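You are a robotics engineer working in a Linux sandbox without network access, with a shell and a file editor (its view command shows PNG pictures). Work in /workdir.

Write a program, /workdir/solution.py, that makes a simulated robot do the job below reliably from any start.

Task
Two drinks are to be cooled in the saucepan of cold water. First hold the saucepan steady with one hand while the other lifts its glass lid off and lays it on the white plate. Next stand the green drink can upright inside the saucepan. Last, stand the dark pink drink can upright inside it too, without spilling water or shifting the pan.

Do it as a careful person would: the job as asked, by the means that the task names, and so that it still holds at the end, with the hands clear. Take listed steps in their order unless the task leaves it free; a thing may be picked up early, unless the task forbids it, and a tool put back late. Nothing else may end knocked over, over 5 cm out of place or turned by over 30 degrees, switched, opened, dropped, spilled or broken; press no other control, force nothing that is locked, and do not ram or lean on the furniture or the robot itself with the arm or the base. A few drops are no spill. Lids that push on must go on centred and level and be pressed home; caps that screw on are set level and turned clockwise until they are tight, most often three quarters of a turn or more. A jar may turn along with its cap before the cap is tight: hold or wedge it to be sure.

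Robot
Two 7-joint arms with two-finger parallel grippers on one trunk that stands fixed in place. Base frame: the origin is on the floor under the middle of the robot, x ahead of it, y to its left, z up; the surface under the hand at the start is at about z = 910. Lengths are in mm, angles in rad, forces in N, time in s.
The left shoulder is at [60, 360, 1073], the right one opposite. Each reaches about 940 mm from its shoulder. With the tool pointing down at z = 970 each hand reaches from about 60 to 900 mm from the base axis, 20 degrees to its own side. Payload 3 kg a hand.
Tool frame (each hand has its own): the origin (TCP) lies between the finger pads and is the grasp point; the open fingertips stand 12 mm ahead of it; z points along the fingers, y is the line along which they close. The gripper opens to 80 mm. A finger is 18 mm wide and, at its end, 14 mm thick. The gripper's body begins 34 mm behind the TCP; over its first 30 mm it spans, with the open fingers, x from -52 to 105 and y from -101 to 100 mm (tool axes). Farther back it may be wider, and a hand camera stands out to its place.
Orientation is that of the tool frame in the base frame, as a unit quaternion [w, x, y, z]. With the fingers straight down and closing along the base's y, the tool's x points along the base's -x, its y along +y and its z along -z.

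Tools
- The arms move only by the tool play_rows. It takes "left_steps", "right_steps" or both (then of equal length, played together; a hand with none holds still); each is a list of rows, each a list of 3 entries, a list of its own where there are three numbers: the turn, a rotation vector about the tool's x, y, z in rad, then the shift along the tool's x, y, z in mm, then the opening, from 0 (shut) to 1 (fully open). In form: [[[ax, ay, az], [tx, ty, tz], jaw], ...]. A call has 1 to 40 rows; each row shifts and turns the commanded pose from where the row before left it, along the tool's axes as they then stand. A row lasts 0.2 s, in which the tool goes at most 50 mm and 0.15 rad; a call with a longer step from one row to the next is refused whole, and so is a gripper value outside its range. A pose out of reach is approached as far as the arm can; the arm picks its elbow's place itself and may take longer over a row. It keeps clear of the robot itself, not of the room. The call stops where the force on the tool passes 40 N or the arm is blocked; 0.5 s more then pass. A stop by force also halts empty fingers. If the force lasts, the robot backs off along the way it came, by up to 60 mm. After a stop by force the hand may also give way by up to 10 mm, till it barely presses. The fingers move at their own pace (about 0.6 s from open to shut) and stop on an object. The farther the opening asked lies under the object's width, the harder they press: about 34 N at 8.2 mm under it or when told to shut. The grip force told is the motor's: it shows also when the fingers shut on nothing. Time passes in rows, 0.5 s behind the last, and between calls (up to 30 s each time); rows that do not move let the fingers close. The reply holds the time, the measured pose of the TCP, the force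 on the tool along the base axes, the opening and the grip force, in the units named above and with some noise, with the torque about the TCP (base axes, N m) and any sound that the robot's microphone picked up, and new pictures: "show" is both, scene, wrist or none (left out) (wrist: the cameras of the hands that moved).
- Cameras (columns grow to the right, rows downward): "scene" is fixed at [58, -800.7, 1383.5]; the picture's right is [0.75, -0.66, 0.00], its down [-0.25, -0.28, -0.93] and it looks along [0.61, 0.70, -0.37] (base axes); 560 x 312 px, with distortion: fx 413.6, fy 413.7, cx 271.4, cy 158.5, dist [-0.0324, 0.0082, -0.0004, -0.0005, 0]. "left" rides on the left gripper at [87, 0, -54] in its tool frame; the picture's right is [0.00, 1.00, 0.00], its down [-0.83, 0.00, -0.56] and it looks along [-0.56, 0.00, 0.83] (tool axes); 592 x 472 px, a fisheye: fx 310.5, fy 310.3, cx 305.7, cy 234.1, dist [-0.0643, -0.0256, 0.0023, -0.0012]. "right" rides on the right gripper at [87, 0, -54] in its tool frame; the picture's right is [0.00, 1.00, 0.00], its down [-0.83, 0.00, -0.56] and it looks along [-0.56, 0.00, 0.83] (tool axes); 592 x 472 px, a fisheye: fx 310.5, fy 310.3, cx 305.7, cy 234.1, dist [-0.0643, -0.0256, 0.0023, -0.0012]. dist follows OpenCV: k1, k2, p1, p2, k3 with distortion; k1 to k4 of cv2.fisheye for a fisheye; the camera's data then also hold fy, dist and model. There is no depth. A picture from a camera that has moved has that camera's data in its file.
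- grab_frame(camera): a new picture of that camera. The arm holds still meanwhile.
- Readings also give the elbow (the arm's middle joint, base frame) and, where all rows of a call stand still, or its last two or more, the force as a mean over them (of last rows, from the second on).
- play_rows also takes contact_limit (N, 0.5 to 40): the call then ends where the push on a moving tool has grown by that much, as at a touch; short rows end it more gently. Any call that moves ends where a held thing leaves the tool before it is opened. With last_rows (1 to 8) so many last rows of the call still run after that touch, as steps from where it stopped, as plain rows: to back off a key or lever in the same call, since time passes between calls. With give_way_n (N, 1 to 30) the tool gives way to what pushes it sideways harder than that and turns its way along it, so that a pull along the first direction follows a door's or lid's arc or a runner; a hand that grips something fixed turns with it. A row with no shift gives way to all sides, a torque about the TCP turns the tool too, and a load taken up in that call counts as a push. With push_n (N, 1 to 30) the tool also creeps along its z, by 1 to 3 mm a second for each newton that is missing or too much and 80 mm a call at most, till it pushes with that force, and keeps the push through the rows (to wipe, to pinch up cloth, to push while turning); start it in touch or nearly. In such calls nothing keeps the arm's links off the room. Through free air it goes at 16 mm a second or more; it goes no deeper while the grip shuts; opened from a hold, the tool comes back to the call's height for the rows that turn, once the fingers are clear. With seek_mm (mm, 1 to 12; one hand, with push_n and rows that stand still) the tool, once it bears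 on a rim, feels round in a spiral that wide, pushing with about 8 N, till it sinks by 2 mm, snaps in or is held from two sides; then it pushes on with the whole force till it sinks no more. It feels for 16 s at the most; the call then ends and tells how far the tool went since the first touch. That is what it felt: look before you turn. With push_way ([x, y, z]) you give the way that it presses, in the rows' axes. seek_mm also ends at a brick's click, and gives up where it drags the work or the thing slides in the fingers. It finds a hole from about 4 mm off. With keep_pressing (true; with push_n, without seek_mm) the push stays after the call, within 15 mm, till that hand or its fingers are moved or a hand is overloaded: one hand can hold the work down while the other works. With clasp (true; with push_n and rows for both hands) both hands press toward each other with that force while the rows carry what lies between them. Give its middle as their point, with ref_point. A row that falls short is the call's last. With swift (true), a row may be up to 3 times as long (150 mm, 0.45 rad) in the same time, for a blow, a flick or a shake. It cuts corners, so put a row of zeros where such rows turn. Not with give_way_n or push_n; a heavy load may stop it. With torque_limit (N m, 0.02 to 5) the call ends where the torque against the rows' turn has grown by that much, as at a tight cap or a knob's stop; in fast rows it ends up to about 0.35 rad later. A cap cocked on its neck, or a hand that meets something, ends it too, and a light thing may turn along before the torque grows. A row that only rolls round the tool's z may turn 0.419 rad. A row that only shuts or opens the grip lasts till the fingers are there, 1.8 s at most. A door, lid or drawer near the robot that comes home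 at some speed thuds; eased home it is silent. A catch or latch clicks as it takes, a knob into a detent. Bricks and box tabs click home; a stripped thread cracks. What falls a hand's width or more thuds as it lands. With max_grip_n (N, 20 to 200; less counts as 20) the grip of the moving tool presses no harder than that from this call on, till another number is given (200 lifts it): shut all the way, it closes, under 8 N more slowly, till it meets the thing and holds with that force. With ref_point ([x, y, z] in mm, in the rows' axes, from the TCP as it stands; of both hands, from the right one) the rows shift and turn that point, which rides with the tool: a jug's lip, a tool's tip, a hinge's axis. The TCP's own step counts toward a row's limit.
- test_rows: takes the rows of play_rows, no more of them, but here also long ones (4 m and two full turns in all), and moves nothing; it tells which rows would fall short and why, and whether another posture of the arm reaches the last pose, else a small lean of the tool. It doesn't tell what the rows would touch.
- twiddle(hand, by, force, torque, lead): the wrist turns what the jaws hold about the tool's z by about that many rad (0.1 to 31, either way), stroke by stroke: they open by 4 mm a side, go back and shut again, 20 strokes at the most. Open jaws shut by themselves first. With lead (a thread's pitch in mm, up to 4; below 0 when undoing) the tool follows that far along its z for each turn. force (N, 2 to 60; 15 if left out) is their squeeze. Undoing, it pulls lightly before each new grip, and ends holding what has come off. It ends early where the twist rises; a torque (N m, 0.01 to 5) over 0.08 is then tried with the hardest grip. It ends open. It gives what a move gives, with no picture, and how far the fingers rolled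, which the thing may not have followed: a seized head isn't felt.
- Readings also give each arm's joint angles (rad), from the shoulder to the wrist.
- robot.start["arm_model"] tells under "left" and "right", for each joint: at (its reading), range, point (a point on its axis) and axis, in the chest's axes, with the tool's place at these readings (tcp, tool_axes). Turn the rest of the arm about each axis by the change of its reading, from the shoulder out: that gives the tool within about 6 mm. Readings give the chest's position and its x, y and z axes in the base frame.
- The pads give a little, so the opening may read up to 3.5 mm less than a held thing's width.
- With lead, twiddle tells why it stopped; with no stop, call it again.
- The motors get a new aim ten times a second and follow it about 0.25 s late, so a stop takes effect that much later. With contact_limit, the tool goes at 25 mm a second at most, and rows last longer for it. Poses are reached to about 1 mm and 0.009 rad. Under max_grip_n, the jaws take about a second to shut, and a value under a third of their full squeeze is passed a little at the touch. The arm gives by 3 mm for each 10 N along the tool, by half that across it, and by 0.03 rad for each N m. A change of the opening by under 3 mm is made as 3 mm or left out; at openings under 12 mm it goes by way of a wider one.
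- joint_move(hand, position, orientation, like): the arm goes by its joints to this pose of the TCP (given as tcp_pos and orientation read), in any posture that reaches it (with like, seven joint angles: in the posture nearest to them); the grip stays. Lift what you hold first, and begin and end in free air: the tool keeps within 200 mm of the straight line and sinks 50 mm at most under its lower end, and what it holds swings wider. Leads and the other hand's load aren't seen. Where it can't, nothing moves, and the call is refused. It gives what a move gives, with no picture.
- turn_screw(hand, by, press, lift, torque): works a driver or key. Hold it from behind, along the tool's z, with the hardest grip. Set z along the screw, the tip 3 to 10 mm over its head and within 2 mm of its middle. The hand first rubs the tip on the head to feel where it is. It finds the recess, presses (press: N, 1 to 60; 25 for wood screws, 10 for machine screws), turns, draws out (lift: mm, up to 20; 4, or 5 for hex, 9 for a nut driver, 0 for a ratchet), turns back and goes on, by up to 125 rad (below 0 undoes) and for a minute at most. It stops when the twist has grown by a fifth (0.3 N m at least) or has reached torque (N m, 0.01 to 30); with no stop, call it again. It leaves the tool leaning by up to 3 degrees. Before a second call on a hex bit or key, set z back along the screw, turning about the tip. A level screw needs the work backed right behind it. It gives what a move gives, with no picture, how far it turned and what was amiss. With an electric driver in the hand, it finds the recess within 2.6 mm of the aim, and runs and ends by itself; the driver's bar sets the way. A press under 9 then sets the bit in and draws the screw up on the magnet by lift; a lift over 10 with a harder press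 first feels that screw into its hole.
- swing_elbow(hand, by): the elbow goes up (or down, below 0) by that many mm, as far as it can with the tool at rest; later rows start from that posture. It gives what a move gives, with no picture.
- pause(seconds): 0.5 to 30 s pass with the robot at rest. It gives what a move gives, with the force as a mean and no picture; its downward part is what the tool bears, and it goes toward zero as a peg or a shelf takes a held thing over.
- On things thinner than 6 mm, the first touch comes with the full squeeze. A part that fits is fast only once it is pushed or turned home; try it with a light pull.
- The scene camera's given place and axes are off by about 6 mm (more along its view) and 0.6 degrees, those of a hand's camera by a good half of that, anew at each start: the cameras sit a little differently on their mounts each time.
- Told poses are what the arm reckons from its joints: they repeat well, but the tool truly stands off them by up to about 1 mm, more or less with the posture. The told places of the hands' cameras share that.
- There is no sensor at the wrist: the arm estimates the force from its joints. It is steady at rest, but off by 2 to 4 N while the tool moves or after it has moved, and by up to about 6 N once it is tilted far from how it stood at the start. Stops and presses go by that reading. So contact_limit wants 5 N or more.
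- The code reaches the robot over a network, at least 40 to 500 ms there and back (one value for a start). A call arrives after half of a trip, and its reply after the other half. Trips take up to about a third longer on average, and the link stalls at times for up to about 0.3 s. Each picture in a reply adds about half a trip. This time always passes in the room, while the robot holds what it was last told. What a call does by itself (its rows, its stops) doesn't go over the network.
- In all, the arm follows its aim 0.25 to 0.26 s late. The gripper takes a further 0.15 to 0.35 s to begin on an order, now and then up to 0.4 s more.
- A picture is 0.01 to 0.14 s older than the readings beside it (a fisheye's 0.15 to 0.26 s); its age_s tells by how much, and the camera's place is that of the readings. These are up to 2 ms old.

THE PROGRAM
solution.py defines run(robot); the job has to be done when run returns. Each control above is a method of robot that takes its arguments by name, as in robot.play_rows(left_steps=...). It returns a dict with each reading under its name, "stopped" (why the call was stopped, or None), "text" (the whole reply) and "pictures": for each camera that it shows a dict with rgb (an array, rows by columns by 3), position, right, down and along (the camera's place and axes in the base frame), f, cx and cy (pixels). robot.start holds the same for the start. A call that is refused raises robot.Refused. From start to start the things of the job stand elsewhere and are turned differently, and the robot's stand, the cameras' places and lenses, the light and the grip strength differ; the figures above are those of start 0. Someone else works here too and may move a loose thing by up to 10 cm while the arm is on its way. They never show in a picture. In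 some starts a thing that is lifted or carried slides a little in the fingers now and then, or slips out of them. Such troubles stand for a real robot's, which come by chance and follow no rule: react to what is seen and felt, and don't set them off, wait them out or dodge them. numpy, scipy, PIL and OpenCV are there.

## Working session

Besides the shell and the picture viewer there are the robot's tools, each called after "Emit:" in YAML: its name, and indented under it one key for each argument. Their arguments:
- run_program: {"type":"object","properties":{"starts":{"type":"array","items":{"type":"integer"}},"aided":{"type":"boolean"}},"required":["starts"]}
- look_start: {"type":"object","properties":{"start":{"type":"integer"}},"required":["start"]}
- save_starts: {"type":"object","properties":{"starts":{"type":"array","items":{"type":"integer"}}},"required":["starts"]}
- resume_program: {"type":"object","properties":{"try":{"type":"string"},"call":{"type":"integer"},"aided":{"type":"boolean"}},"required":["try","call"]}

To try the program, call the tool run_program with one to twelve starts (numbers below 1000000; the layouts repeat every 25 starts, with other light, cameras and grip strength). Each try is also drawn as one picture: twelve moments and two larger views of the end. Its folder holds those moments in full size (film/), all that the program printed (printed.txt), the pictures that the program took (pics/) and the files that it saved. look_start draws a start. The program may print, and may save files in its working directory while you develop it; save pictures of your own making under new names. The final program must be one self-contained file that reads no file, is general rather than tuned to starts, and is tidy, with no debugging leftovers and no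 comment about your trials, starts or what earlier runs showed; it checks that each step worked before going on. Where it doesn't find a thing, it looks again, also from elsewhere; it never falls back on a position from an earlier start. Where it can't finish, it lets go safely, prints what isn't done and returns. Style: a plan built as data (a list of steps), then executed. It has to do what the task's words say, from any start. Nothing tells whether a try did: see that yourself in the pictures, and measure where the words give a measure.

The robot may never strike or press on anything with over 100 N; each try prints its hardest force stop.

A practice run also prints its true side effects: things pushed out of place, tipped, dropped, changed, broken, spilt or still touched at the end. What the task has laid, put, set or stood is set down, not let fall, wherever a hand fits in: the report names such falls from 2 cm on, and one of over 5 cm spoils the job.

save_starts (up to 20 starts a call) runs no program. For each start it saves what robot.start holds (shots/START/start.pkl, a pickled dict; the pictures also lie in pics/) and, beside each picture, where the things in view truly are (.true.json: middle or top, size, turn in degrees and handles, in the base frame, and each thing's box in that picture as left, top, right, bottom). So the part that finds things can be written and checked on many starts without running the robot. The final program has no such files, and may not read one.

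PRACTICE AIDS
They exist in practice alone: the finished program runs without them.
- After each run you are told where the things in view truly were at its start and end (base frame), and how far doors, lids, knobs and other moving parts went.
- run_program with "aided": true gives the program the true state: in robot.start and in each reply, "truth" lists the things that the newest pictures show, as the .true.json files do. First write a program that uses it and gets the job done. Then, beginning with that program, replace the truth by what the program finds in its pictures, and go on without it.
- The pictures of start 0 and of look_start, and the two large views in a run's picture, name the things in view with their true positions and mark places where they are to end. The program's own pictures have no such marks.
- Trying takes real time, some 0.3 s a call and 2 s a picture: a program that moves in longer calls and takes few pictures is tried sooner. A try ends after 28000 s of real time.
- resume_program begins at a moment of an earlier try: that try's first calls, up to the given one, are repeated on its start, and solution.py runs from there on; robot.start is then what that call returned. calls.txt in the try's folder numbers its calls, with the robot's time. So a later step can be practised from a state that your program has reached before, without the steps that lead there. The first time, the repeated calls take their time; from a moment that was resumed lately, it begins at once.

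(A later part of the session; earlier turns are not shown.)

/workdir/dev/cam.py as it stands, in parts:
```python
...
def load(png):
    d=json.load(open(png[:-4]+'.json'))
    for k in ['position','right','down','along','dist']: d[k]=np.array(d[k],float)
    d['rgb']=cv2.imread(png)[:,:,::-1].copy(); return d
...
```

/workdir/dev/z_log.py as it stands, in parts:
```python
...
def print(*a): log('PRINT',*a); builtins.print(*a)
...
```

```bash
cd /workdir; cat src/g_job.py; cat dev/bt.py dev/z_log.py
```

```text
# ---------------------------------------------------------------- the job

# The openings between which the fingers have a good grip on a thing.
GRIP_WIDTHS = {"pan": (14, 29), "lid": (36, 43), **dict.fromkeys(CANS, (55, 61))}
SQUEEZE = 5.5  # so far under those they press fully, yet don't pinch the rim of a can that has slid


class Job:
    """What the robot can do and check, and what it knows."""

    def __init__(self, robot):
        self.hands = Hands(robot)
        self.arms = {side: Arm(side, robot.start) for side in SIDES}
        self.world = World()
        self.rng = np.random.default_rng(0)
        self.held = {}  # side: name of the thing in that hand
        self.offsets = {side: camera_offset(View(picture, self.hands.pose(side)))
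                        for side, picture in self.hands.pictures().items()}

    # Looking

    def view(self, side):
        view = View(self.hands.pictures()[side], self.hands.pose(side))
        view.eye += view.tool[1] @ self.offsets[side]
        view.hide_gripper(self.hands.width(side))
        view.hide_balls(self.balls(OTHER[side]), Arm.RADII)
        return view

    def views(self):
        return [self.view(side) for side in SIDES]

    def look(self, load_balls=((), ())):
        """Update the places of all things that no hand holds; returns the names of those in sight."""
        world, views = self.world, self.views()
        for view in views:
            view.hide_balls(*load_balls)
        loose = world.others(*self.held.values())
        sighted = {name for name in loose if not (name == "pan" and world.covered()) and track(world, views, name)}
        if "pan" in loose:
            pan, stayed = world.things["pan"], "lid" in sighted and world.apart("pan", "lid") < 6
            if world.covered():
                pan.foot = at_height(world.things["lid"].foot, COUNTER_Z)
            if (track_handle(pan, views) or stayed) and world.covered():
                sighted.add("pan")
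        return sighted

    def find(self, *names):
        """Make sure where some things are, if need be by looking from other places."""
        sighted = self.look()
        for name in names:
            last = self.world.things[name].foot
            sides = sorted(SIDES, key=lambda side: level_distance(self.arms[side].shoulder, last))
            for side, spread in zip(sides * 2, (0, 0, 150, 150)):
                if name not in sighted:
                    self.watch(side, last + spread * heading(self.rng.uniform(-np.pi, np.pi)))
                    sighted |= self.look()
                if name not in sighted and seek(self.world, self.views(), name):
                    sighted |= self.look()
            if name not in sighted:
                raise Trouble(f"the {name} is not to be found")

    def load_foot(self, motion):
        """Where the foot of a carried thing is, if it has not slid in the fingers."""
        (position, axes), (grasp, grasp_axes) = self.hands.pose(motion.side), motion.poses["grasp"]
        return position + axes @ grasp_axes.T @ (motion.origin.foot - grasp)

    def load_picture(self, motion):
        return unrolled(self.view(motion.side), motion.name, self.load_foot(motion))

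    # Moving

    def balls(self, side):
        return self.arms[side].balls(self.hands.posture(side))

    def foresee(self, side, poses, name=None):
        """Make sure that an arm can pass through poses, touching nothing but the named thing."""
        arm = self.arms[side]
        legs = [(position[None], axes[None]) for position, axes in [self.hands.pose(side), *poses]]
        postures, reached = arm.follow(self.hands.posture(side)[None], legs, 6)
        balls = arm.balls(postures[0])
        gaps = np.minimum(self.world.arm_gap(balls, but=name),
                          ball_gap(balls, Arm.RADII, self.balls(OTHER[side]), Arm.RADII) - MIN_ARM_GAP / 2)
        if not (reached[0] and passable(gaps, 0)):
            raise Trouble(f"the way planned for the {side} arm is not free")

    def travel(self, side, goal):
        """Bring an arm through free air to a posture, in pieces that leave no doubt of the way."""
        arm, hands = self.arms[side], self.hands
        route = plan_route(self.world, arm, hands.posture(side), goal, self.balls(OTHER[side]), self.rng)
        for start, end in zip(route, route[1:]):
            for posture in np.linspace(start, end, 2 + int(np.abs(end - start)[:6].max() / 0.9))[1:]:
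                if not hands.swing(side, arm.pose(posture), posture):
                    poses = [arm.pose(step) for step in np.linspace(hands.posture(side), posture, 5)[1:]]
                    self.foresee(side, poses)
                    hands.go(side, poses)

    def watch(self, side, point, other_track=()):
        """Put a hand where its camera sees a point, clear of the other arm and its coming track."""
        other = np.vstack([self.arms[OTHER[side]].balls(posture)
                           for posture in [self.hands.posture(OTHER[side]), *other_track]])
        self.travel(side, plan_lookout(self.world, self.arms[side], self.hands.posture(side), point, other, self.rng))

    def draw_in(self, side):
        """Take a hand up and toward its shoulder, where there is room whatever stands ahead."""
        (position, axes), shoulder = self.hands.pose(side), self.arms[side].shoulder
        reach = max(350, level_distance(position, shoulder) - 110)
        spot = at_height(shoulder + reach * heading(bearing(position - shoulder)), COUNTER_Z + 400)
        self.hands.go(side, [(spot, turned(UP, self.rng.uniform(-0.3, 0.3)) @ axes)])

    def stand_back(self):
        """Bring each arm to its own side, where it can; one may first have to make way for the other."""
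        for side in SIDES + SIDES[:1]:
            with suppress(Trouble):
                self.watch(side, self.arms[side].shoulder + 430 * heading(0))

    # Handling

    def aim(self, motion, leeway):
        """Look again and shift a motion's grasp onto its thing, by no more than a leeway."""
        thing, origin, grasp = self.world.things[motion.name], motion.origin, motion.poses["grasp"][0]
        if motion.name not in self.look():
            thing.lost = motion.name in LOADS
            raise Trouble(f"the {motion.name} is not where it was")
        shift = thing.foot + turned(UP, thing.yaw - origin.yaw) @ (grasp - origin.foot) - grasp
        if np.linalg.norm(shift) > leeway:
            raise Trouble(f"the {motion.name} has moved")
        motion.shift(TAKE + (CARRY + LEAVE if thing.fallen else CARRY[:2]), shift)
        motion.origin = replace(thing)

    def aim_at_place(self, motion):
        """Shift a transfer's end to where its thing now belongs; returns by how much."""
        places = self.world.places_for(motion.name)
        shift = places[motion.choice % len(places)] - motion.place
        motion.shift(("above",) + LEAVE, shift)
        motion.place = motion.place + shift
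        return np.linalg.norm(shift)

    def close_in(self, motion, waypoint, leeway, **options):
        self.aim(motion, leeway)
        self.foresee(motion.side, motion.through(waypoint, "grasp", *CARRY, *LEAVE), motion.name)
        self.hands.go(motion.side, motion.through(waypoint), **options)

    def reach(self, motion):
        """Go to a thing, looking at it again at each stage."""
        self.travel(motion.side, motion.entry)
        self.close_in(motion, "near", leeway=25, speed=140)
        self.close_in(motion, "grasp", leeway=15, speed=25, contact_limit=9)
        if motion.name in CANS and not motion.origin.fallen:
            self.close_in(motion, "grasp", leeway=7, speed=25)

    def take(self, motion):
        side, name = motion.side, motion.name
        self.reach(motion)
        self.hands.grip(side, GRIP_WIDTHS[name][0] - SQUEEZE, max_grip_n=20 if name == "pan" else 45)
        self.held[side] = name
        self.world.things[name].lost = name in LOADS
        self.check_grip(motion)

    def check_grip(self, motion):
        least, most = GRIP_WIDTHS[motion.name]
        if not least < self.hands.width(motion.side) < most:
            raise Trouble(f"the grip on the {motion.name} is not sound")

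    def carry(self, motion):
        """Carry a gripped thing to its place and let go; on trouble, set it back where it stood."""
        hands, side, name = self.hands, motion.side, motion.name
        gripped, passed, slide = self.load_picture(motion), [], 0
        try:
            self.aim_at_place(motion)
            feet = carried_path(motion.poses) + motion.origin.foot - motion.poses["grasp"][0]
            if not passable(self.world.load_gap(name, feet), 0):
                raise Trouble(f"something stands in the way of the {name}")
            hands.go(side, motion.through("raised"), 25)
            slide = slide_between(gripped, self.load_picture(motion))
            self.check_grip(motion)
            if slide > 8:
                raise Trouble(f"the {name} has slid in the fingers")
            passed += motion.through("raised")
            hands.go(side, motion.through("aloft"), 90)
            self.check_grip(motion)
            passed += motion.through("aloft", "via")
            hands.go(side, motion.through("via", "above"), 130)
            passed += motion.through("above")
            slide = max(slide, slide_between(gripped, self.load_picture(motion)))
            self.line_up(motion, slide)
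            passed += motion.through("above")
            hands.lower(side, lifted(motion.poses["down"], slide))
        except Trouble:
            if hands.loaded(side):
                hands.move(side, passed[::-1], 90)
                hands.lower(side, lifted(motion.poses["grasp"], slide))
            raise
        self.world.things[name] = Thing(motion.place)
        self.release(side, motion.through("off", "away"))

    def set_right(self, motion):
        """Take a fallen can, tip it up or draw it nearer, and let go."""
        self.take(motion)
        self.hands.go(motion.side, motion.through(*CARRY), 40)
        self.hands.lower(motion.side, motion.poses["down"])
        self.world.things[motion.name].foot = motion.place
        self.release(motion.side, motion.through("off", "away"))

    def roll(self, motion):
        """Roll a fallen can nearer under the fingertips."""
        self.reach(motion)
        self.world.things[motion.name] = replace(motion.origin, foot=motion.place, lost=True)
        self.hands.go(motion.side, motion.through(*CARRY, "down"), 15)
        self.hands.go(motion.side, motion.through("off", "away"), 70)

    def line_up(self, motion, slide):
        """Look at a carried thing's place once more, and bring the thing right over it."""
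        side, name = motion.side, motion.name
        sighted = self.look(balls_of(name, self.load_foot(motion) - slide * UP))
        target = "pan" if name in CANS else "plate"
        if target not in sighted:
            raise Trouble(f"the {target} is not where it was")
        hop = 35 * (self.aim_at_place(motion) > 10 and name in CANS)
        way = [lifted(self.hands.pose(side), hop), lifted(motion.poses["above"], hop), motion.poses["above"]]
        self.foresee(side, way + motion.through(*LEAVE), name)
        self.hands.go(side, way, 90)

    def release(self, side, way):
        self.hands.grip(side, JAW_SPAN)
        self.held.pop(side, None)
        self.hands.move(side, way, 70)

    def let_go(self):
        """Open both hands and bring them up into free air."""
        for side in sorted(SIDES, key=lambda side: -self.hands.pose(side)[0][2]):
            way = ()
            if not in_free_air(self.world, self.balls(side)):
                way = plan_retreat(self.world, self.arms[side], self.hands.posture(side),
                                   self.balls(OTHER[side]), self.rng)
            self.release(side, way)

    # The steps and their checks

    def survey(self):
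        """Look for what is still unknown, from where the hands are and from new places."""
        world, views = self.world, self.views()
        for side in SIDES:
            if world.edge is None:
                self.draw_in(side)
            else:
                abreast = self.arms[side].shoulder + self.rng.uniform(-350, 350) * np.cross(UP, world.inward)
                self.watch(side, abreast + (300 - world.depth(abreast)) * world.inward)
        views += self.views()
        for name in ("lid", "plate", *CANS):
            if name not in world.things:
                seek(world, views, name)
        if "lid" in world.things:
            pan = Thing(at_height(world.things["lid"].foot, COUNTER_Z))
            if track_handle(pan, views):
                world.things["pan"] = pan
        if len(world.things) > 2:
            find_counter(world, views)

    def knows_all(self):
        return len(self.world.things) == len(SHAPES) and self.world.edge is not None

    def uncover(self):
        """Lay the lid on the plate, with the other hand on the pan's handle if the lid is still on."""
        things = self.world.things
        if not self.world.covered():
            self.move("lid")
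            return
        self.find("pan", "plate")
        hold, transfer = plan_uncovering(self.world, self.arms, self.rng)
        self.watch(transfer.side, things["pan"].foot, hold.track)
        self.take(hold)
        self.take(transfer)
        self.check_grip(hold)
        self.carry(transfer)
        self.watch(transfer.side, things["plate"].foot, hold.track)
        self.release(hold.side, hold.through("near", "hover"))

    def lid_on_plate(self):
        self.find("lid")
        return self.world.lid_on_plate()

    def move(self, name):
        """Take a thing to where it belongs, or first right it if it has fallen; the other hand looks on."""
        self.world.tablets = find_tablets(self.views(), self.world.things[name].foot)
        motion = plan_move(self.world, self.arms, name, self.rng)
        if motion is None:
            self.world.things[name].lost = True
            raise Trouble(f"neither hand has a way to move the {name}")
        self.watch(OTHER[motion.side], motion.place, motion.track)
        if motion.rolls:
            self.roll(motion)
        elif motion.origin.fallen:
            self.set_right(motion)
        else:
            self.take(motion)
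            self.carry(motion)

    def stands_in_pan(self, name):
        """Whether a can stands upright in the pan and leaves room for the other one."""
        self.find(name, "pan")
        return self.world.in_pan(name) and (self.world.in_pan(MATE[name]) or self.world.apart(name, "pan") > 20)

    def clear_hands(self):
        for side, name in zip(SIDES, sorted(("plate", "pan"), key=lambda name: -self.world.things[name].foot[1])):
            self.watch(side, self.world.things[name].foot)

    def hands_clear(self):
        return all(headroom(self.world, self.balls(side)) > 0 and self.hands.pose(side)[0][2] > FREE_Z + 150
                   for side in SIDES)


@dataclass
class Step:
    words: str
    act: Callable
    check: Callable
    things: tuple = ()


PLAN = [
    Step("find the pan, the plate and the cans", Job.survey, Job.knows_all),
    Step("hold the pan and lay its lid on the plate", Job.uncover, Job.lid_on_plate),
    Step("stand the green can in the pan", Job.move, Job.stands_in_pan, ("green can",)),
    Step("stand the pink can in the pan", Job.move, Job.stands_in_pan, ("pink can",)),
    Step("take the hands clear", Job.clear_hands, Job.hands_clear),
]
ATTEMPTS = 12


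def perform(job, step):
    """Work at a step until its check holds; returns whether it does."""
    for attempt in range(ATTEMPTS + 1):
        try:
            if step.check(job, *step.things):
                return True
            if attempt < ATTEMPTS:
                step.act(job, *step.things)
        except Trouble as trouble:
            print(f"Trying to {step.words}: {trouble}.")
            if job.knows_all():
                job.let_go()
                if attempt:
                    job.stand_back()
    return False


def run(robot):
    """Execute the plan, then go through it once more to see that all of it still holds."""
    job = Job(robot)
    for _ in range(2):
        for index, step in enumerate(PLAN):
            if not perform(job, step):
                print("Not done: " + "; ".join(rest.words for rest in PLAN[index:]) + ".")
                return
    print("Done: the lid lies on the plate and both cans stand in the pan.")
import glob,sys
s=''.join(open(f).read() for f in sorted(glob.glob('/workdir/src/[a-y]_*.py')))
if 'final' not in sys.argv: s+=''.join(open(f'/workdir/dev/z_{n}.py').read() for n in ['log']+sys.argv[1:])
open('/workdir/solution.py','w').write(s)
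compile(s,'s','exec')


import pickle, time, traceback, builtins
np.set_printoptions(precision=1,suppress=True,linewidth=200)
_n=[0]
def log(*a): builtins.print(*a,file=open('log.txt','a'))
def print(*a): log('PRINT',*a); builtins.print(*a)
def _truth(r):
    T={}
    for o in r.get('truth') or []:
        if 'foot_top_z' not in o: continue
        f=np.array([*o['centre'][:2],o['foot_top_z'][0]]); y=np.radians(o['yaw'])
        k={'saucepan lid':'lid','saucepan':'pan','greasy plate':'plate','drink can':'can'}.get(o['name'])
        if k: T.setdefault(k,[]).append((f-83*heading(y)*(k=='pan'),y,o['tilt']))
    return T
_look=Job.look
def look(self,*a):
    old={n:t.foot for n,t in self.world.things.items()}; s=_look(self,*a); T=_truth(self.hands.readings); m=''
    for n,t in self.world.things.items():
        m+=f" {n[:3].upper() if n in s else n[:3]}({t.foot[0]:.0f},{t.foot[1]:.0f}"+(f",{np.degrees(t.yaw):.0f}d" if n=='pan' else '')+')'
        if level_distance(old[n],t.foot)>15: m+='MOVED'
        if n in s and n.split()[-1] in T: e=min(np.linalg.norm(f-t.foot) for f,_,_ in T[n.split()[-1]]); m+=f"e{e:.0f}"+'!BAD'*bool(e>15)
    log('LOOK',_n[0]-1,traceback.extract_stack()[-2].name,m); return s
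Job.look=look
_fs=Job.foresee
def foresee(self,*a):
    try: _fs(self,*a)
    except Trouble as e:
        L=e.__traceback__.tb_next.tb_frame.f_locals; log('FORESEE',L['reached'],L['gaps'].min(),L['gaps'].argmin(),len(L['gaps']),'world',self.world.arm_gap(L['balls'],but=L['name']).min()); raise
Job.foresee=foresee
def _wrap(name,fmt):
    f=globals()[name]
    def g(*a,**k):
        o=f(*a,**k); log(name.upper(),fmt(o,*a)); return o
    globals()[name]=g
def _d(m):
    R=m.poses['grasp'][1]; return f"{m.side} {m.name} c{m.cost:.1f} lean{np.degrees(np.arccos(-R[2,2])):.0f} sl{np.degrees(np.arcsin(R[2,1])):.0f} cam{R[2,0]:.1f}"
_wrap('plan_uncovering',lambda o,*a:_d(o[0])+' / '+_d(o[1])); _wrap('plan_move',lambda o,*a:o and _d(o)); _wrap('slide_between',lambda o,*a:o)
_wrap('seek',lambda o,w,v,n:(n,bool(o),w.things.get(n))); _wrap('find_counter',lambda o,w,v:(bool(o),w.edge,w.edge and np.degrees(bearing(w.inward))))
class Log:
    def __init__(s,r): s.r=r; s.start=r.start; s.Refused=r.Refused; s.save(r.start)
    def save(s,o): pickle.dump(dict(o),open(f'look{_n[0]:02d}.pkl','wb')); _n[0]+=1
    def __getattr__(s,n):
        def f(**k):
            h=k.get('hand') or ('left' if 'left_steps' in k else 'right')
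            try: o=getattr(s.r,n)(**k)
            except s.Refused as e: log('REFUSED',n,h,e); raise
            if 'show' in k: s.save(o); return o
            who=[x.name for x in traceback.extract_stack() if x.name not in ('f','play','move','go','swing')][-1]
            log(f"  {o['time_s']} {who} {h[0]}",o[h+'_tcp_pos'],'F',o[h+'_contact_force'],'w',o[h+'_width'],o[h+'_grasp_force'],('dq %.2f'%np.abs(np.subtract(k['like'],o[h+'_joint angles'])).max()) if 'like' in k else '',('STOP '+o['stopped'][:40]) if o['stopped'] else '',[a for a,b in o.items() if a not in s.start and not any(x in a for x in ('allow','mean','stopped'))] or '',o.get('sound') or '')
            return o
        return f
_run=run
def run(robot):
    try: _run(Log(robot))
    except Exception: print('CRASH',traceback.format_exc())
```

```bash
cd /workdir; cat runs/024_start505010/pics/003_left.json; echo; python3 - <<'E'
import json,glob
for f in sorted(glob.glob('runs/024_start505010/pics/*.json'))[:20]:
    d=json.load(open(f)); print(f[-16:],d.get('position'),d.get('along'))
E
grep -n "def find_counter" -A42 src/e_vision.py; cat dev/mont.py; ls runs/024_start505010/film
```

```text
{"position": [426.5, 232.9, 1363.5], "right": [-0.0785, 0.9969, 0.0062], "down": [0.8253, 0.0614, 0.5614], "along": [0.5592, 0.0493, -0.8276], "f": 310.5, "cx": 305.7, "cy": 234.1, "fy": 310.3, "dist": [-0.0643, -0.0256, 0.0023, -0.0012], "model": "fisheye", "age_s": 0.243}
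cs/000_left.json [532.6, 211.7, 1304.4] [0.5626, 0.0023, -0.8267]
s/000_right.json [475.0, -249.3, 1345.3] [0.5613, 0.001, -0.8276]
s/000_scene.json [214.8, -756.2, 1287.2] [0.2904, 0.9183, -0.269]
cs/003_left.json [426.5, 232.9, 1363.5] [0.5592, 0.0493, -0.8276]
s/003_right.json [368.8, -261.9, 1363.8] [0.5545, -0.0718, -0.8291]
cs/007_left.json [484.9, 81.2, 1315.0] [0.5772, -0.2169, -0.7872]
s/007_right.json [438.8, -439.1, 1360.1] [0.5804, -0.1178, -0.8057]
cs/011_left.json [538.9, 428.0, 1413.8] [0.5044, 0.2566, -0.8245]
s/011_right.json [420.6, -479.3, 1399.9] [0.5574, -0.0753, -0.8269]
cs/016_left.json [549.4, 207.1, 1307.6] [0.4523, -0.3279, -0.8294]
s/016_right.json [598.7, -217.8, 1307.7] [0.3481, 0.4387, -0.8285]
cs/023_left.json [516.5, 340.3, 1407.5] [0.5444, 0.1343, -0.828]
s/023_right.json [255.3, -623.9, 1534.8] [0.7263, -0.2165, -0.6524]
cs/027_left.json [501.1, 325.6, 1356.4] [0.547, 0.1127, -0.8294]
s/027_right.json [459.5, -400.2, 1336.6] [0.5618, -0.0172, -0.8271]
cs/031_left.json [498.0, 307.2, 1362.0] [0.5506, 0.091, -0.8298]
s/031_right.json [508.9, -275.2, 1377.1] [0.5627, -0.0122, -0.8266]
cs/036_left.json [503.9, 112.6, 1367.7] [0.5159, -0.2191, -0.8282]
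s/036_right.json [438.5, -618.7, 1402.0] [0.622, -0.2548, -0.7404]
cs/045_left.json [487.9, -15.0, 1349.9] [0.0692, -0.5532, -0.8301]
379:def find_counter(world, views):
380-    """Find the front edge of the counter that the things stand on; returns whether it was found."""
381-    edges, yaws = lattice(np.arange(0, 800, 6), np.arange(-1.6, 1.6, 0.015)).T
382-    depths = heading(yaws) @ np.transpose([thing.foot for thing in world.things.values()]) - edges[:, None]
383-    states = np.column_stack([edges[:, None] * heading(yaws) + COUNTER_Z * UP, yaws])
384-    state, score, _, _ = fit(views, Counter(), states[(depths.min(1) > 25) & (depths.max(1) < WALL_DEPTH - 15)])
385-    if score > Counter.sure:
386-        world.inward, world.edge = heading(state[3]), state[:3] @ heading(state[3])
387-    return score > Counter.sure
388-
389-
390-def find_tablets(views, point):
391-    """The places of the small yellow patches that views show on the counter round a point."""
392-    span = np.arange(-300, 300, 3)
393-    spots = (at_height(point, COUNTER_Z + TABLET_HEIGHT) + lattice(span, span, [0])).reshape(len(span), -1, 3)
394-    peaks = 0
395-    for view in views:
396-        yellow, seen = (view.read(image, view.project(spots)) for image in (view.tints["toward yellow"], view.free))
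397-        peaks = np.maximum(peaks, seen * (blurred(yellow, 2.5) - blurred(yellow, 9)))
398-    return spots[(peaks > 0.17) & (peaks == cv2.dilate(peaks, np.ones((7, 7))))]
399-
400-
401-def unrolled(view, name, foot):
402-    """The level streaks on a can's label or the lid's knob: two rows to a mm, from the foot up."""
403-    radius, top = (KNOB_RADIUS - 3, KNOB_TOP) if name == "lid" else (CAN_RADIUS, CAN_HEIGHT)
404-    outward = heading(bearing(view.eye - foot) + np.linspace(-0.9, 0.9, 48))
405-    points = foot + np.arange(-10, top + 5, 0.5)[:, None, None] * UP + radius * outward
406-    patch = view.read(np.log(np.float32(view.camera["rgb"]) + 10), view.project(points))
407-    return np.tanh(30 * np.gradient(cv2.GaussianBlur(patch, (0, 0), sigmaX=2, sigmaY=1.5), axis=0))
408-
409-
410-def slide_between(before, after):
411-    """How far a held thing has slid down between two unrolled pictures; nought if they don't tell."""
412-    first = int(0.48 * len(before))
413-    likeness = cv2.matchTemplate(after, before[first:-14], cv2.TM_CCOEFF_NORMED)[:, 0]
414-    return min(28, (first - likeness.argmax()) / 2) if likeness.max() > 0.42 else 0
415-
416-
import sys,cv2,numpy as np
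def mont(files,cols=3,scale=1,out='/workdir/pics/m.png'):
    ims=[]
    for f in files:
        im=cv2.imread(f) if isinstance(f,str) else f
        im=cv2.resize(im,None,fx=scale,fy=scale,interpolation=cv2.INTER_CUBIC if scale>1 else cv2.INTER_AREA)
        if isinstance(f,str): cv2.putText(im,f.split('/')[-1],(5,15),0,0.5,(0,255,255),1)
        ims.append(im)
    H=max(i.shape[0] for i in ims);W=max(i.shape[1] for i in ims)
    rows=(len(ims)+cols-1)//cols
    c=np.zeros((rows*H,cols*W,3),np.uint8)
    for k,i in enumerate(ims): c[k//cols*H:k//cols*H+i.shape[0],k%cols*W:k%cols*W+i.shape[1]]=i
    cv2.imwrite(out,c)
if __name__=='__main__': mont(sys.argv[3:],int(sys.argv[1]),float(sys.argv[2]))
00_0s.png
01_24s.png
02_35s.png
03_52s.png
04_74s.png
05_92s.png
06_103s.png
07_127s.png
08_154s.png
09_189s.png
10_210s.png
11_240s.png
```

```bash
cd /workdir; P=runs/024_start505010/pics; python3 dev/mont.py 4 0.65 $P/000_left.png $P/000_right.png $P/003_left.png $P/003_right.png $P/016_left.png $P/016_right.png $P/023_left.png $P/023_right.png $P/027_right.png $P/031_left.png $P/031_right.png; sed -n 1,378p src/e_vision.py
```

```text
# ---------------------------------------------------------------- pictures

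def blurred(image, sigma):
    return cv2.GaussianBlur(image, (0, 0), sigma)


def edge_field(rgb):
    """Edges as vectors at twice their normal's angle, whose length nears 1 with their contrast."""
    image = blurred(np.sqrt(np.float32(rgb) + 6), 0.9)
    across, down = (cv2.Sobel(image, cv2.CV_32F, dx, 1 - dx, scale=1 / 8) for dx in (1, 0))
    field = np.stack([(across ** 2 - down ** 2).mean(-1), 2 * (across * down).mean(-1)], -1)
    contrast = np.sqrt((across ** 2 + down ** 2).mean(-1, keepdims=True)) + 1e-6
    return field / (contrast * (contrast + 0.35))


def tint_maps(rgb):
    """For each telling colour, how much each pixel speaks for (1) or against (-1) it."""
    image = blurred(np.float32(rgb), 1.0) + 6
    red, green, blue = np.moveaxis(np.log(image), -1, 0)
    lit = green > np.log(14)
    light, warmth = green - np.median(green[lit]), max(0, np.median((green - blue)[lit]))

    def all_over(*margins):
        return np.clip(np.minimum.reduce(margins) / 0.12, 0, 1)

    lime = all_over(green - red - 0.05, green - blue - 0.1)
    berry = all_over(red - green - 0.2, blue - green + warmth + 0.08)
    return {"green": lime - berry, "pink": berry - lime, "toward green": green - red, "toward pink": red - green,
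            "toward yellow": np.minimum(red, green) - blue - warmth,
            "floor": all_over(red - green - 0.25, green - blue - 0.05),
            "white": np.clip(2 * light - 0.5, -1, 1), "black": np.clip(-2 * light - 0.5, -1, 1)}


class View:
    """A hand camera's picture, ready to be compared with outlines."""

    FIELD = 1.05  # the lens sees this far off its axis

    def __init__(self, picture, tool):
        self.camera, self.tool = picture, tool
        self.eye = np.array(picture["position"], float)
        self.axes = np.array([picture[key] for key in ("right", "down", "along")], float).T
        self.field, self.spread_fields = edge_field(picture["rgb"]), {}
        self.tints = tint_maps(picture["rgb"])
        self.free = np.zeros(self.field.shape[:2], np.float32)  # 1 where the robot hides nothing
        self.free[3:-45, 3:-3] = 1

    def pixel_size(self, point):
        return np.linalg.norm(self.eye - point) / self.camera["f"]

    def edges(self, grain):
        """The edges, spread over so many pixels, less the texture round them."""
        sigma = np.ceil(2 * grain) / 2
        if sigma not in self.spread_fields:
            spread = blurred(self.field, sigma) - 0.5 * blurred(self.field, 2 + 2.5 * sigma)
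            self.spread_fields[sigma] = spread * np.float32(np.hypot(1, sigma / 2.5))
        return self.spread_fields[sigma]

    def project(self, points):
        """Pixel coordinates; points outside the lens's field land far outside the picture."""
        x, y, z = np.moveaxis(np.float32((points - self.eye) @ self.axes), -1, 0)
        f, fy, cx, cy, terms = (np.float32(self.camera[key]) for key in ("f", "fy", "cx", "cy", "dist"))
        off_axis = np.hypot(x, y) + 1e-6
        angle = np.arctan2(off_axis, z)
        radius = np.where(angle < self.FIELD, angle + angle ** 3 * np.polyval(terms[::-1], angle ** 2), 3)
        return np.float32(np.stack([f * radius * x / off_axis + cx, fy * radius * y / off_axis + cy], -1))

    def hide(self, polygon):
        cv2.fillPoly(self.free, [np.int32(self.project(polygon))], 0)

    def hide_gripper(self, width):
        finger = np.array([(68, -30), (68, -22), (56, -5), (56, 11), (31, 11), (31, -28)], float)
        half = np.vstack([(0, -70), (130, -70), (130, -30), finger - [(JAW_SPAN - width) / 2, 0]])
        corners = np.insert(np.vstack([half, half[::-1] * [-1, 1]]), 0, 9, axis=1)
        position, axes = self.tool
        self.hide(position + np.linspace(corners[:-1], corners[1:], 8, axis=1).reshape(-1, 3) @ axes.T)

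    def hide_balls(self, centres, radii):
        for centre, radius in zip(centres, radii):
            ray = centre - self.eye
            if ray @ self.axes[:, 2] > radius:
                first = unit(np.cross(ray, self.axes[:, 0]))
                plane = [first, unit(np.cross(ray, first)), ray]
                self.hide(centre + radius * heading(np.arange(12) * np.pi / 6) @ plane)

    def read(self, image, pixels):
        return cv2.remap(image, pixels, None, cv2.INTER_LINEAR)

    def match(self, points, tangents, grain):
        """How well edges run through points (n, m, 3) along tangents, and whether each is in view."""
        pixels = self.project(points)
        u, v = np.moveaxis(unit(self.project(points + tangents) - pixels), -1, 0)
        field, seen = self.read(self.edges(grain), pixels), self.read(self.free, pixels)
        return seen * (field[..., 0] * (v * v - u * u) - field[..., 1] * 2 * u * v), seen

    def tint(self, name, points):
        """The mean of a tint over points (n, m, 3); hidden ones count as nought."""
        return self.read(self.tints[name] * self.free, self.project(points)).mean(1)


# Edges of a fully open finger, in tool axes.
FINGER_EDGES = np.array([((9, 48.6, 8), (9, 48.6, -6)), ((9, 54, 8), (9, 54, -6)), ((9, 53, 8.5), (9, 39, 8.5)),
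                         ((9, 55.4, -7), (9, 66.2, -22.5)), ((9, 66.2, -23), (9, 66.2, -31)),
                         ((9, 48, -6.5), (-9, 48, -6.2))])


def camera_offset(view):
    """How far a hand's camera sits from its told place, in tool axes, to judge by the open fingers."""
    edges = np.vstack([FINGER_EDGES, FINGER_EDGES * [1, -1, 1]])
    points = np.linspace(edges[:, 0], edges[:, 1], 6).reshape(-1, 3)
    tangents = np.tile(unit(edges[:, 1] - edges[:, 0]), (6, 1))
    position, axes = view.tool
    best = np.zeros(3)
    for step, count in ((0.8, 15), (0.15, 5)):
        offsets = best + step * lattice(*[range(-count, count + 1)] * 3)
        match, _ = view.match(position + (points - offsets[:, None]) @ axes.T, tangents @ axes.T, 0.5)
        best = offsets[match.sum(1).argmax()]
    return best


# ---------------------------------------------------------------- finding things
# A shape judges states, rows of (x, y, z, yaw), in a view. For each it returns the evidence
# that it stands there, and the share of it that the view would show. "free" marks
# the parts of a state that a fit may change.

STATE_SCALE = np.array([1, 1, 1, 180])  # mm for each unit of a state
DOUBT = 0.3  # the share of a shape that every score counts as not matched


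@dataclass
class Round:
    """The shape of a thing that is round about an axis. All pairs are (radius, height)."""
    sure: float  # the score from which it counts as found
    rings: tuple  # circles that show all round
    arcs: tuple = ()  # circles that show on the side that faces the camera
    wall: tuple = ()  # points of the contour of its wall
    skin: tuple = ()  # circles on which its tint shows
    tint: str = ""
    dots: int = 20  # points to a ring
    free: tuple = (1, 1, 0, 0)

    @staticmethod
    def circles(states, eye, pairs, shares, facing):
        """Points, tangents and weights at shares of half of each circle, or of its facing side."""
        feet = states[:, None, :3]
        radius, height = np.repeat(pairs, len(shares), 0).T
        extent = np.arccos(radius / np.maximum(radius, level_distance(feet, eye))) if facing else np.pi
        outward = heading(bearing(eye - feet) + extent * np.tile(shares, len(pairs)))
        return feet + radius[:, None] * outward + height[:, None] * UP, np.cross(UP, outward), np.minimum(1, extent)

    def judge(self, view, states, grain):
        evidence, shown, count = 0, 0, 0
        for pairs, shares in ((self.rings, np.linspace(-1, 1, self.dots, endpoint=False)),
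                              (self.arcs, np.linspace(-0.8, 0.8, 7)), (self.wall, (-1, 1))):
            if pairs:
                points, tangents, weights = self.circles(states, view.eye, pairs, shares, pairs is not self.rings)
                match, seen = view.match(points, UP if pairs is self.wall else tangents, grain)
                evidence, shown = evidence + (weights * match).sum(1), shown + (weights * seen).sum(1)
                count += seen.shape[1]
        evidence, shown = evidence / count, shown / count
        if self.skin:
            points = self.circles(states, view.eye, self.skin, np.linspace(-0.85, 0.85, 7), bool(self.wall))[0]
            tinted = shown * np.tanh(5 * view.tint(self.tint, points))
            evidence += 0.15 * tinted
            if self.wall:  # a can has its own tint, not the other's, and none of it beyond its wall
                halo = self.circles(states, view.eye, np.add(self.skin, (4, 0)), (-1, 1), True)[0]
                evidence += 0.2 * np.minimum(0, tinted) - 0.25 * np.maximum(0, view.tint(self.tint, halo))
        return evidence, shown


class Fallen:
    """The shape of a can on its side."""
    LINES = ((22, -0.5), (28.6, 10.7), (29, 18.7), (29, 105.5), (29, 115.3), (24.8, 126.3), (24, 128.6), (24, 133.8))
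    LABEL_ENDS = ((29, 16), (29, 22), (29, 112), (28, 118))  # just outside and inside the label
    NECK = ((26.3, 123), (24.5, 127.5), (23.8, 132))  # a tinted band between bare metal
    sure, free = 0.21, (1, 1, 0, 1)

    def __init__(self, name):
        wall = tuple((CAN_RADIUS, height) for height in np.linspace(14, 116, 24))
        self.upright = Round(self.sure, (), self.LINES, wall, wall[2:-1:4], name.split()[0])

    @staticmethod
    def as_if_upright(view, states):
        """The view from the frame of each can, in which that can stands at the origin."""
        axes = can_axes(states[:, 3])
        bottom = (states[:, :3] + CAN_RADIUS * UP - CAN_HEIGHT / 2 * axes[..., 2])[:, None]
        back = np.swapaxes(axes, 1, 2)
        return SimpleNamespace(
            eye=(view.eye - bottom) @ axes,
            match=lambda points, ways, grain: view.match(bottom + points @ back, np.atleast_2d(ways) @ back, grain),
            tint=lambda name, points: view.tint(name, bottom + points @ back))

    def tints(self, view, states, circles):
        """How far each of some circles leans toward the can's colour."""
        view, shares = self.as_if_upright(view, states), np.linspace(-0.8, 0.8, 11)
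        return [view.tint("toward " + self.upright.tint, Round.circles(0 * states, view.eye, [circle], shares, True)[0])
                for circle in circles]

    def judge(self, view, states, grain):
        evidence, shown = self.upright.judge(self.as_if_upright(view, states), 0 * states, grain)
        label = np.dot((-1, 1, 1, -1), self.tints(view, states, self.LABEL_ENDS))
        return evidence + 0.25 * shown * (label / (np.abs(label) + 0.1) - 0.45), shown

    def band(self, view, state):
        """How clearly the band on the neck shows, if the top is where the state has it."""
        states = state + np.linspace(-2, 2, 9)[:, None] * np.append(heading(state[3]), 0)
        return np.dot((-0.5, 1, -0.5), self.tints(view, states, self.NECK)).max()


class Handle:
    """The shape of the pan's handle: a flat bar with round sides."""
    sure, free = 0.19, (0, 0, 0, 1)

    def judge(self, view, states, grain):
        reach = np.linspace(112, HANDLE_END - 12, 20)[:, None]
        along, across = heading(states[:, None, 3]), heading(states[:, None, 3] + np.pi / 2)
        spine = states[:, None, :3] + reach * along + handle_height(reach) * UP
        normal = np.cross(along, unit(view.eye - spine))
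        wide, thick = 7 + reach / 55, 5.0
        section = unit(np.stack([wide[:, 0] * (normal * across).sum(-1), thick * normal[..., 2]], -1))
        contour = wide * section[..., :1] * across + thick * section[..., 1:] * UP
        match, seen = view.match(np.hstack([spine + contour, spine - contour]), along, grain)
        broadside = np.tile(np.clip(3 * np.linalg.norm(normal, axis=-1) - 0.9, 0, 1), 2)
        return (broadside * match).mean(1), (broadside * seen).mean(1)


class Counter:
    """The shape of the counter: a state is a point of its front edge and the way to the wall."""
    LINES = ((0, 0, 1.0), (WALL_DEPTH, 0, 0.4), (580, 242, 0.3), (580, 268, 0.3))  # depth, height, weight
    sure, free = 0.24, (1, 1, 0, 1)

    def judge(self, view, states, grain):
        inward, along = heading(states[:, None, 3]), heading(states[:, None, 3] + np.pi / 2)
        abreast = ((view.eye - states[:, None, :3]) * along).sum(-1, keepdims=True)
        edge = states[:, None, :3] + (abreast + np.linspace(-400, 400, 30)[:, None]) * along
        evidence = 0.3 * (view.tint("floor", edge - 25 * inward) - 2 * view.tint("floor", edge + 25 * inward))
        shown = 0
        for depth, height, weight in self.LINES:
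            match, seen = view.match(edge + depth * inward + height * UP, along, 3 if depth else grain)
            evidence, shown = evidence + weight * match.mean(1), shown + weight * seen.mean(1)
        return evidence, shown


def can_shape(name, lowest):
    """The shape of a can, without what lies under a height."""
    arcs = tuple(arc for arc in ((28, 116.5), (29, 19), (27.5, 7)) if arc[1] > lowest)
    wall = tuple((CAN_RADIUS, height) for height in np.linspace(lowest + 14, 116, 12))
    return Round(0.30, ((24.3, 134.5),), arcs, wall, wall[1:-1:2], name.split()[0])


SHAPES = {
    "plate": Round(0.34, ((99.5, 20.5),), skin=((85, 17), (50, 8)), tint="white", dots=48),
    "lid": Round(0.27, ((82, 14), (90, 10.5), (20.3, 56.5)), ((19, 48), (12, 32)), skin=((12, 57),), tint="black"),
    "pan": Round(0.18, ((88.5, 91.5), (83.5, 88)), ((85, 5),), tuple((87, height) for height in range(15, 85, 15))),
    **{name: can_shape(name, 0) for name in CANS}}
CANS_IN_PAN = {name: can_shape(name, 70) for name in CANS}
STRAY_LID = replace(SHAPES["lid"], free=(1, 1, 1, 0))  # it may have come to rest on something


class Fit(NamedTuple):
    state: np.ndarray
    score: float
    shown: float  # how many times over the views show the shape
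    blur: float  # about the mm that a pixel spans on the counter there; more for faint edges


def overall(evidence, shown):
    """A score from several views: little that is shown makes for little certainty."""
    return np.sum(evidence, 0) / (np.sum(shown, 0) + DOUBT)


def refine(view, shape, state):
    """The state nearby that fits one view best, its evidence, the share shown, and its blur."""
    pixel = view.pixel_size(state[:3] + 60 * UP)
    steps = max(pixel, 0.8) / STATE_SCALE
    for scale, count in ((1.2, 5), (0.35, 2)):
        spans = [range(-count * free, count * free + 1) for free in shape.free]
        states = state + scale * steps * lattice(*spans)
        evidence, shown = shape.judge(view, states, 0.55 / pixel)
        best = overall([evidence], [shown]).argmax()
        state = states[best]
    steepness = max(unit(view.eye - state[:3])[2], 0.05)
    return state, evidence[best], shown[best], pixel / steepness * shape.sure / max(evidence[best], 1e-3)


def fit(views, shape, states):
    """The best of some states, refined."""
    grains = [max(2.5, 2.2 / view.pixel_size(states[:, :3].mean(0) + 60 * UP)) for view in views]
    scores = np.concatenate([overall(*zip(*[shape.judge(view, part, grain) for view, grain in zip(views, grains)]))
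                             for part in np.array_split(states, 1 + len(states) // 2000)])
    fits = []
    for _ in range(min(5, len(states))):
        peak = states[scores.argmax()]
        scores[np.linalg.norm((states - peak) * STATE_SCALE, axis=1) < 12] = -1
        refined, evidence, shown, blurs = zip(*[refine(view, shape, peak) for view in views])
        fits.append(Fit(np.average(refined, 0, np.power(blurs, -3)), overall(evidence, shown), sum(shown),
                        max(min(blurs), 0.8)))
    return max(fits, key=lambda found: found.score)


def states_round(point, reach, step=5, yaws=(0,)):
    """States on a level grid within some reach of a point."""
    span = np.arange(-reach, reach + 1, step)
    offsets = lattice(span, span, [0], yaws)
    return np.append(point, 0) + offsets[np.hypot(*offsets.T[:2]) <= reach]


def fallen_states(point, reach):
    return states_round(at_height(point, COUNTER_Z), reach, 8, np.arange(0, np.pi, 0.16))


def refit(views, shape, state, elsewhere, blur=np.inf):
    """Where views show a thing now: still in its state, or clearly elsewhere; None if neither.

    A state that a sharper look has given is kept unless the thing has plainly left it.
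    """
    found, best = fit(views, shape, state[None]), fit(views, shape, elsewhere)
    unseen = DOUBT / (found.shown + DOUBT)
    if best.score > max(found.score + unseen * shape.sure + 0.04, shape.sure):
        found = best
    elif found.score < np.clip(best.score - 0.02, 0.6 * shape.sure, 0.8 * shape.sure):
        return None
    left = level_distance(found.state, state) > 10 * found.blur
    if found.score > shape.sure and (left or found.blur < 1.35 * blur):
        return found if left else found._replace(blur=min(blur, found.blur))
    return found._replace(state=state, blur=blur)


def track(world, views, name):
    """Follow a thing that rests near where it was last seen; returns whether the views show it."""
    thing = world.things[name]
    shape, elsewhere = SHAPES[name], states_round(thing.foot, 120)
    if thing.fallen:
        shape, elsewhere = Fallen(name), fallen_states(thing.foot, 120)
    elif name in CANS and world.in_pan(name):
        shape = CANS_IN_PAN[name]
    elif name == "lid" and not (world.covered() or world.lid_on_plate()):
        shape = STRAY_LID
    found = not thing.lost and refit(views, shape, np.append(thing.foot, thing.yaw), elsewhere, thing.blur)
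    if found:
        thing.foot, thing.blur = found.state[:3], found.blur
    if found and thing.fallen:
        either_way = found.state + lattice([0], [0], [0], [0, np.pi])
        thing.yaw = max(either_way, key=lambda state: sum(shape.band(view, state) for view in views))[3]
    return bool(found)


def track_handle(pan, views):
    """Follow the way that the pan's handle points; returns whether the views show it."""
    all_round = lattice(*pan.foot[:, None], np.arange(-np.pi, np.pi, 0.015))
    found = refit(views, Handle(), np.append(pan.foot, pan.yaw), all_round)
    if found:
        pan.yaw = found.state[3]
    return bool(found)


def seek(world, views, name):
    """Search for a thing wherever and however it might rest; returns whether it was found."""
    known = world.things.get(name)
    everywhere = lattice(np.arange(160, 1100, 7), np.arange(-850, 850, 7), [COUNTER_Z], [0])
    options = [(SHAPES[name], everywhere + [0, 0, LID_SEAT * (name == "lid"), 0])]
    if known and name == "lid":
        options = [(SHAPES[name], states_round(world.things["pan"].foot + LID_SEAT * UP, 150)),
                   (SHAPES[name], states_round(world.places_for(name)[0], 20)), (STRAY_LID, everywhere + [0, 0, 6, 0])]
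    elif known and name in CANS:
        options += [(CANS_IN_PAN[name], states_round(world.things["pan"].foot + PAN_FLOOR * UP, 55)),
                    (Fallen(name), fallen_states(known.foot, 450))]
    if known:
        options = [(shape, states[world.inland(states[:, :3]) > 0]) for shape, states in options]
    fits = [(fit(views, shape, states), shape) for shape, states in options]
    found, shape = max(fits, key=lambda pair: pair[0].score - 0.03 * isinstance(pair[1], Fallen))
    if found.score < shape.sure or found.blur > 5:
        return False
    yaw = known.yaw if name == "pan" else found.state[3]
    world.things[name] = Thing(found.state[:3], yaw, fallen=isinstance(shape, Fallen))
    return True
```

View /workdir/pics/m.png

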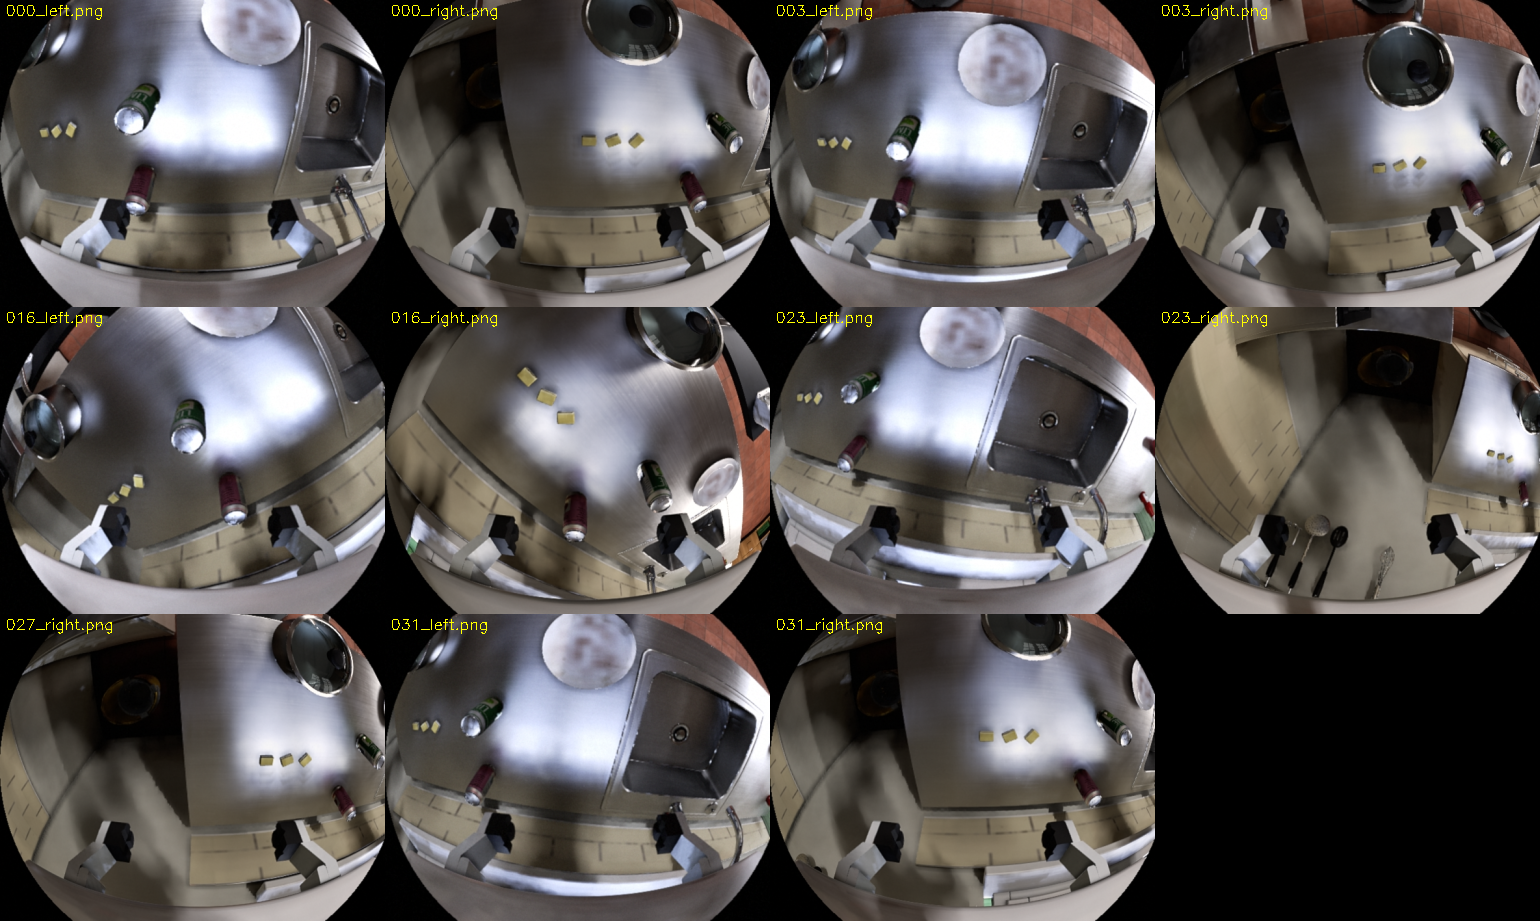

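```bash
cd /workdir; cp solution.py dev/final_024.py; cp -r src src_024; cat > solution.py <<'E'
import numpy as np, cv2
def run(robot):
    s=robot.start
    print(s['text'][:1500])
    for c in ('scene','right','left'):
        robot.grab_frame(camera=c)
E
head -c 600 runs/024_start505010/printed.txt
```

```text
Trying to find the pan, the plate and the cans: the right arm was stopped: stopped (right hand): the force on the tool passed its limit at 157 N (the readings are from after the stop); the commanded pose is now the measured one.
Done: the lid lies on the plate and both cans stand in the pan.
```

Emit:
resume_program:
  try: "024_start505010"
  call: 23
  aided: true

```text
start 505010: the program ran to its end; ended at 48 s after 3 calls; force stops 1, the hardest at 157 N; side effects: none; picture: runs/025_start505010/film.png
truly, at the start (base frame, mm): saucepan middle [355.0, -146.0, 959.0], turned 165.0 degrees; saucepan lid middle [436.0, -167.0, 1025.0], turned 165.0 degrees; greasy plate middle [491.0, 316.0, 920.0], turned 7.0 degrees; drink can middle [659.0, 106.0, 977.0], turned -87.0 degrees; drink can middle [865.0, 74.0, 977.0], turned 41.0 degrees; dishwasher tablet middle [730.0, -241.0, 917.0], turned 90.0 degrees; dishwasher tablet middle [730.0, -181.0, 917.0], turned 115.0 degrees; dishwasher tablet middle [730.0, -121.0, 917.0], turned 140.0 degrees
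truly, at the end (base frame, mm): saucepan middle [355.0, -146.0, 959.0], turned 165.0 degrees; saucepan lid middle [436.0, -167.0, 1025.0], turned 165.0 degrees; greasy plate middle [491.0, 316.0, 920.0], turned 7.0 degrees; drink can middle [659.0, 106.0, 977.0], turned -87.0 degrees; saucepan top [436.0, -167.0, 915.0], turned 165.0 degrees; drink can middle [865.0, 74.0, 977.0], turned 41.0 degrees; dishwasher tablet middle [730.0, -241.0, 917.0], turned 90.0 degrees; dishwasher tablet middle [730.0, -181.0, 917.0], turned 115.0 degrees
truly, parts that move: tap spout turns from 0 (shut) to 60 (open) degrees: 0 at the start, 0 to 0 on the way, 0 at the end
time_s: 46.9
left_tcp_pos: [582.6, 321.4, 1308.3]
left_orientation: [-0.002, -0.082, 0.997, 0.0]
left_contact_force: [-0.2, 0.8, -0.9]
left_wrist_torque: [-0.06, -0.09, -0.07]
left_width: 80.0
left_grasp_force: 0.1
left_joint angles: [0.187, -0.061, -0.108, 1.527, -0.005, 1.677, 0.241]
left_elbow: [123.0, 357.0, 1392.9]
right_tcp_pos: [595.2, -276.7, 1323.2]
right_orientation: [0.001, 0.01, 1.0, -0.002]
right_contact_force: [-0.4, 0.9, -0.2]
right_wrist_torque: [-0.19, -0.04, 0.03]
right_width: 80.0
right_grasp_force: 0.0
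right_joint angles: [-0.019, 0.014, 0.178, 1.398, -0.007, 1.728, 0.176]
right_elbow: [146.1, -347.0, 1388.0]
chest position: [-0.0, 0.1, 1073.0]
chest axes: [[1.0, 0.0002, 0.0], [-0.0002, 1.0, 0.0001], [0.0, -0.0001, 1.0]]
stops so far: 1, the hardest at 157 N
```

```bash
cd /workdir; cat > solution.py <<'E'
def run(robot):
    s=robot.start
    print(s['stopped'], [l for l in s['text'].split('\n') if l.startswith(('right','stops','left_tcp','left_j'))])
    for c in ('scene',):
        robot.grab_frame(camera=c)
E
```

```text
(no output)
```

Emit:
resume_program:
  try: "024_start505010"
  call: 17

```text
start 505010: the program ran to its end; ended at 37 s after 1 calls; force stops 1, the hardest at 157 N; side effects: none; picture: runs/026_start505010/film.png
truly, at the start (base frame, mm): saucepan middle [355.0, -146.0, 959.0], turned 165.0 degrees; saucepan lid middle [436.0, -167.0, 1025.0], turned 165.0 degrees; greasy plate middle [491.0, 316.0, 920.0], turned 7.0 degrees; drink can middle [659.0, 106.0, 977.0], turned -87.0 degrees; drink can middle [865.0, 74.0, 977.0], turned 41.0 degrees; dishwasher tablet middle [730.0, -241.0, 917.0], turned 90.0 degrees; dishwasher tablet middle [730.0, -181.0, 917.0], turned 115.0 degrees; dishwasher tablet middle [730.0, -121.0, 917.0], turned 140.0 degrees
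truly, at the end (base frame, mm): saucepan middle [355.0, -146.0, 959.0], turned 165.0 degrees; saucepan lid middle [436.0, -167.0, 1025.0], turned 165.0 degrees; greasy plate middle [491.0, 316.0, 920.0], turned 7.0 degrees; drink can middle [659.0, 106.0, 977.0], turned -87.0 degrees; saucepan top [436.0, -167.0, 915.0], turned 165.0 degrees; drink can middle [865.0, 74.0, 977.0], turned 41.0 degrees
truly, parts that move: tap spout turns from 0 (shut) to 60 (open) degrees: 0 at the start, 0 to 0 on the way, 0 at the end
stopped (right hand): the force on the tool passed its limit at 157 N (the readings are from after the stop); the commanded pose is now the measured one ['left_tcp_pos: [599.9, 361.8, 1354.0]', 'left_joint angles: [0.145, 0.061, -0.159, 1.253, 0.01, 1.829, 0.234]', 'right_tcp_pos: [350.8, -635.4, 1503.1]', 'right_orientation: [0.108, -0.009, 0.983, -0.15]', 'right_contact_force: [4.6, 2.2, 0.2]', 'right_wrist_torque: [-0.49, 0.69, -0.01]', 'right_width: 80.0', 'right_grasp_force: 0.0', 'right_joint angles: [-0.305, -0.405, -0.239, 1.414, -0.239, 1.766, -0.649]', 'right_elbow: [5.1, -363.0, 1395.0]', 'stops so far: 1, the hardest at 157 N']
```

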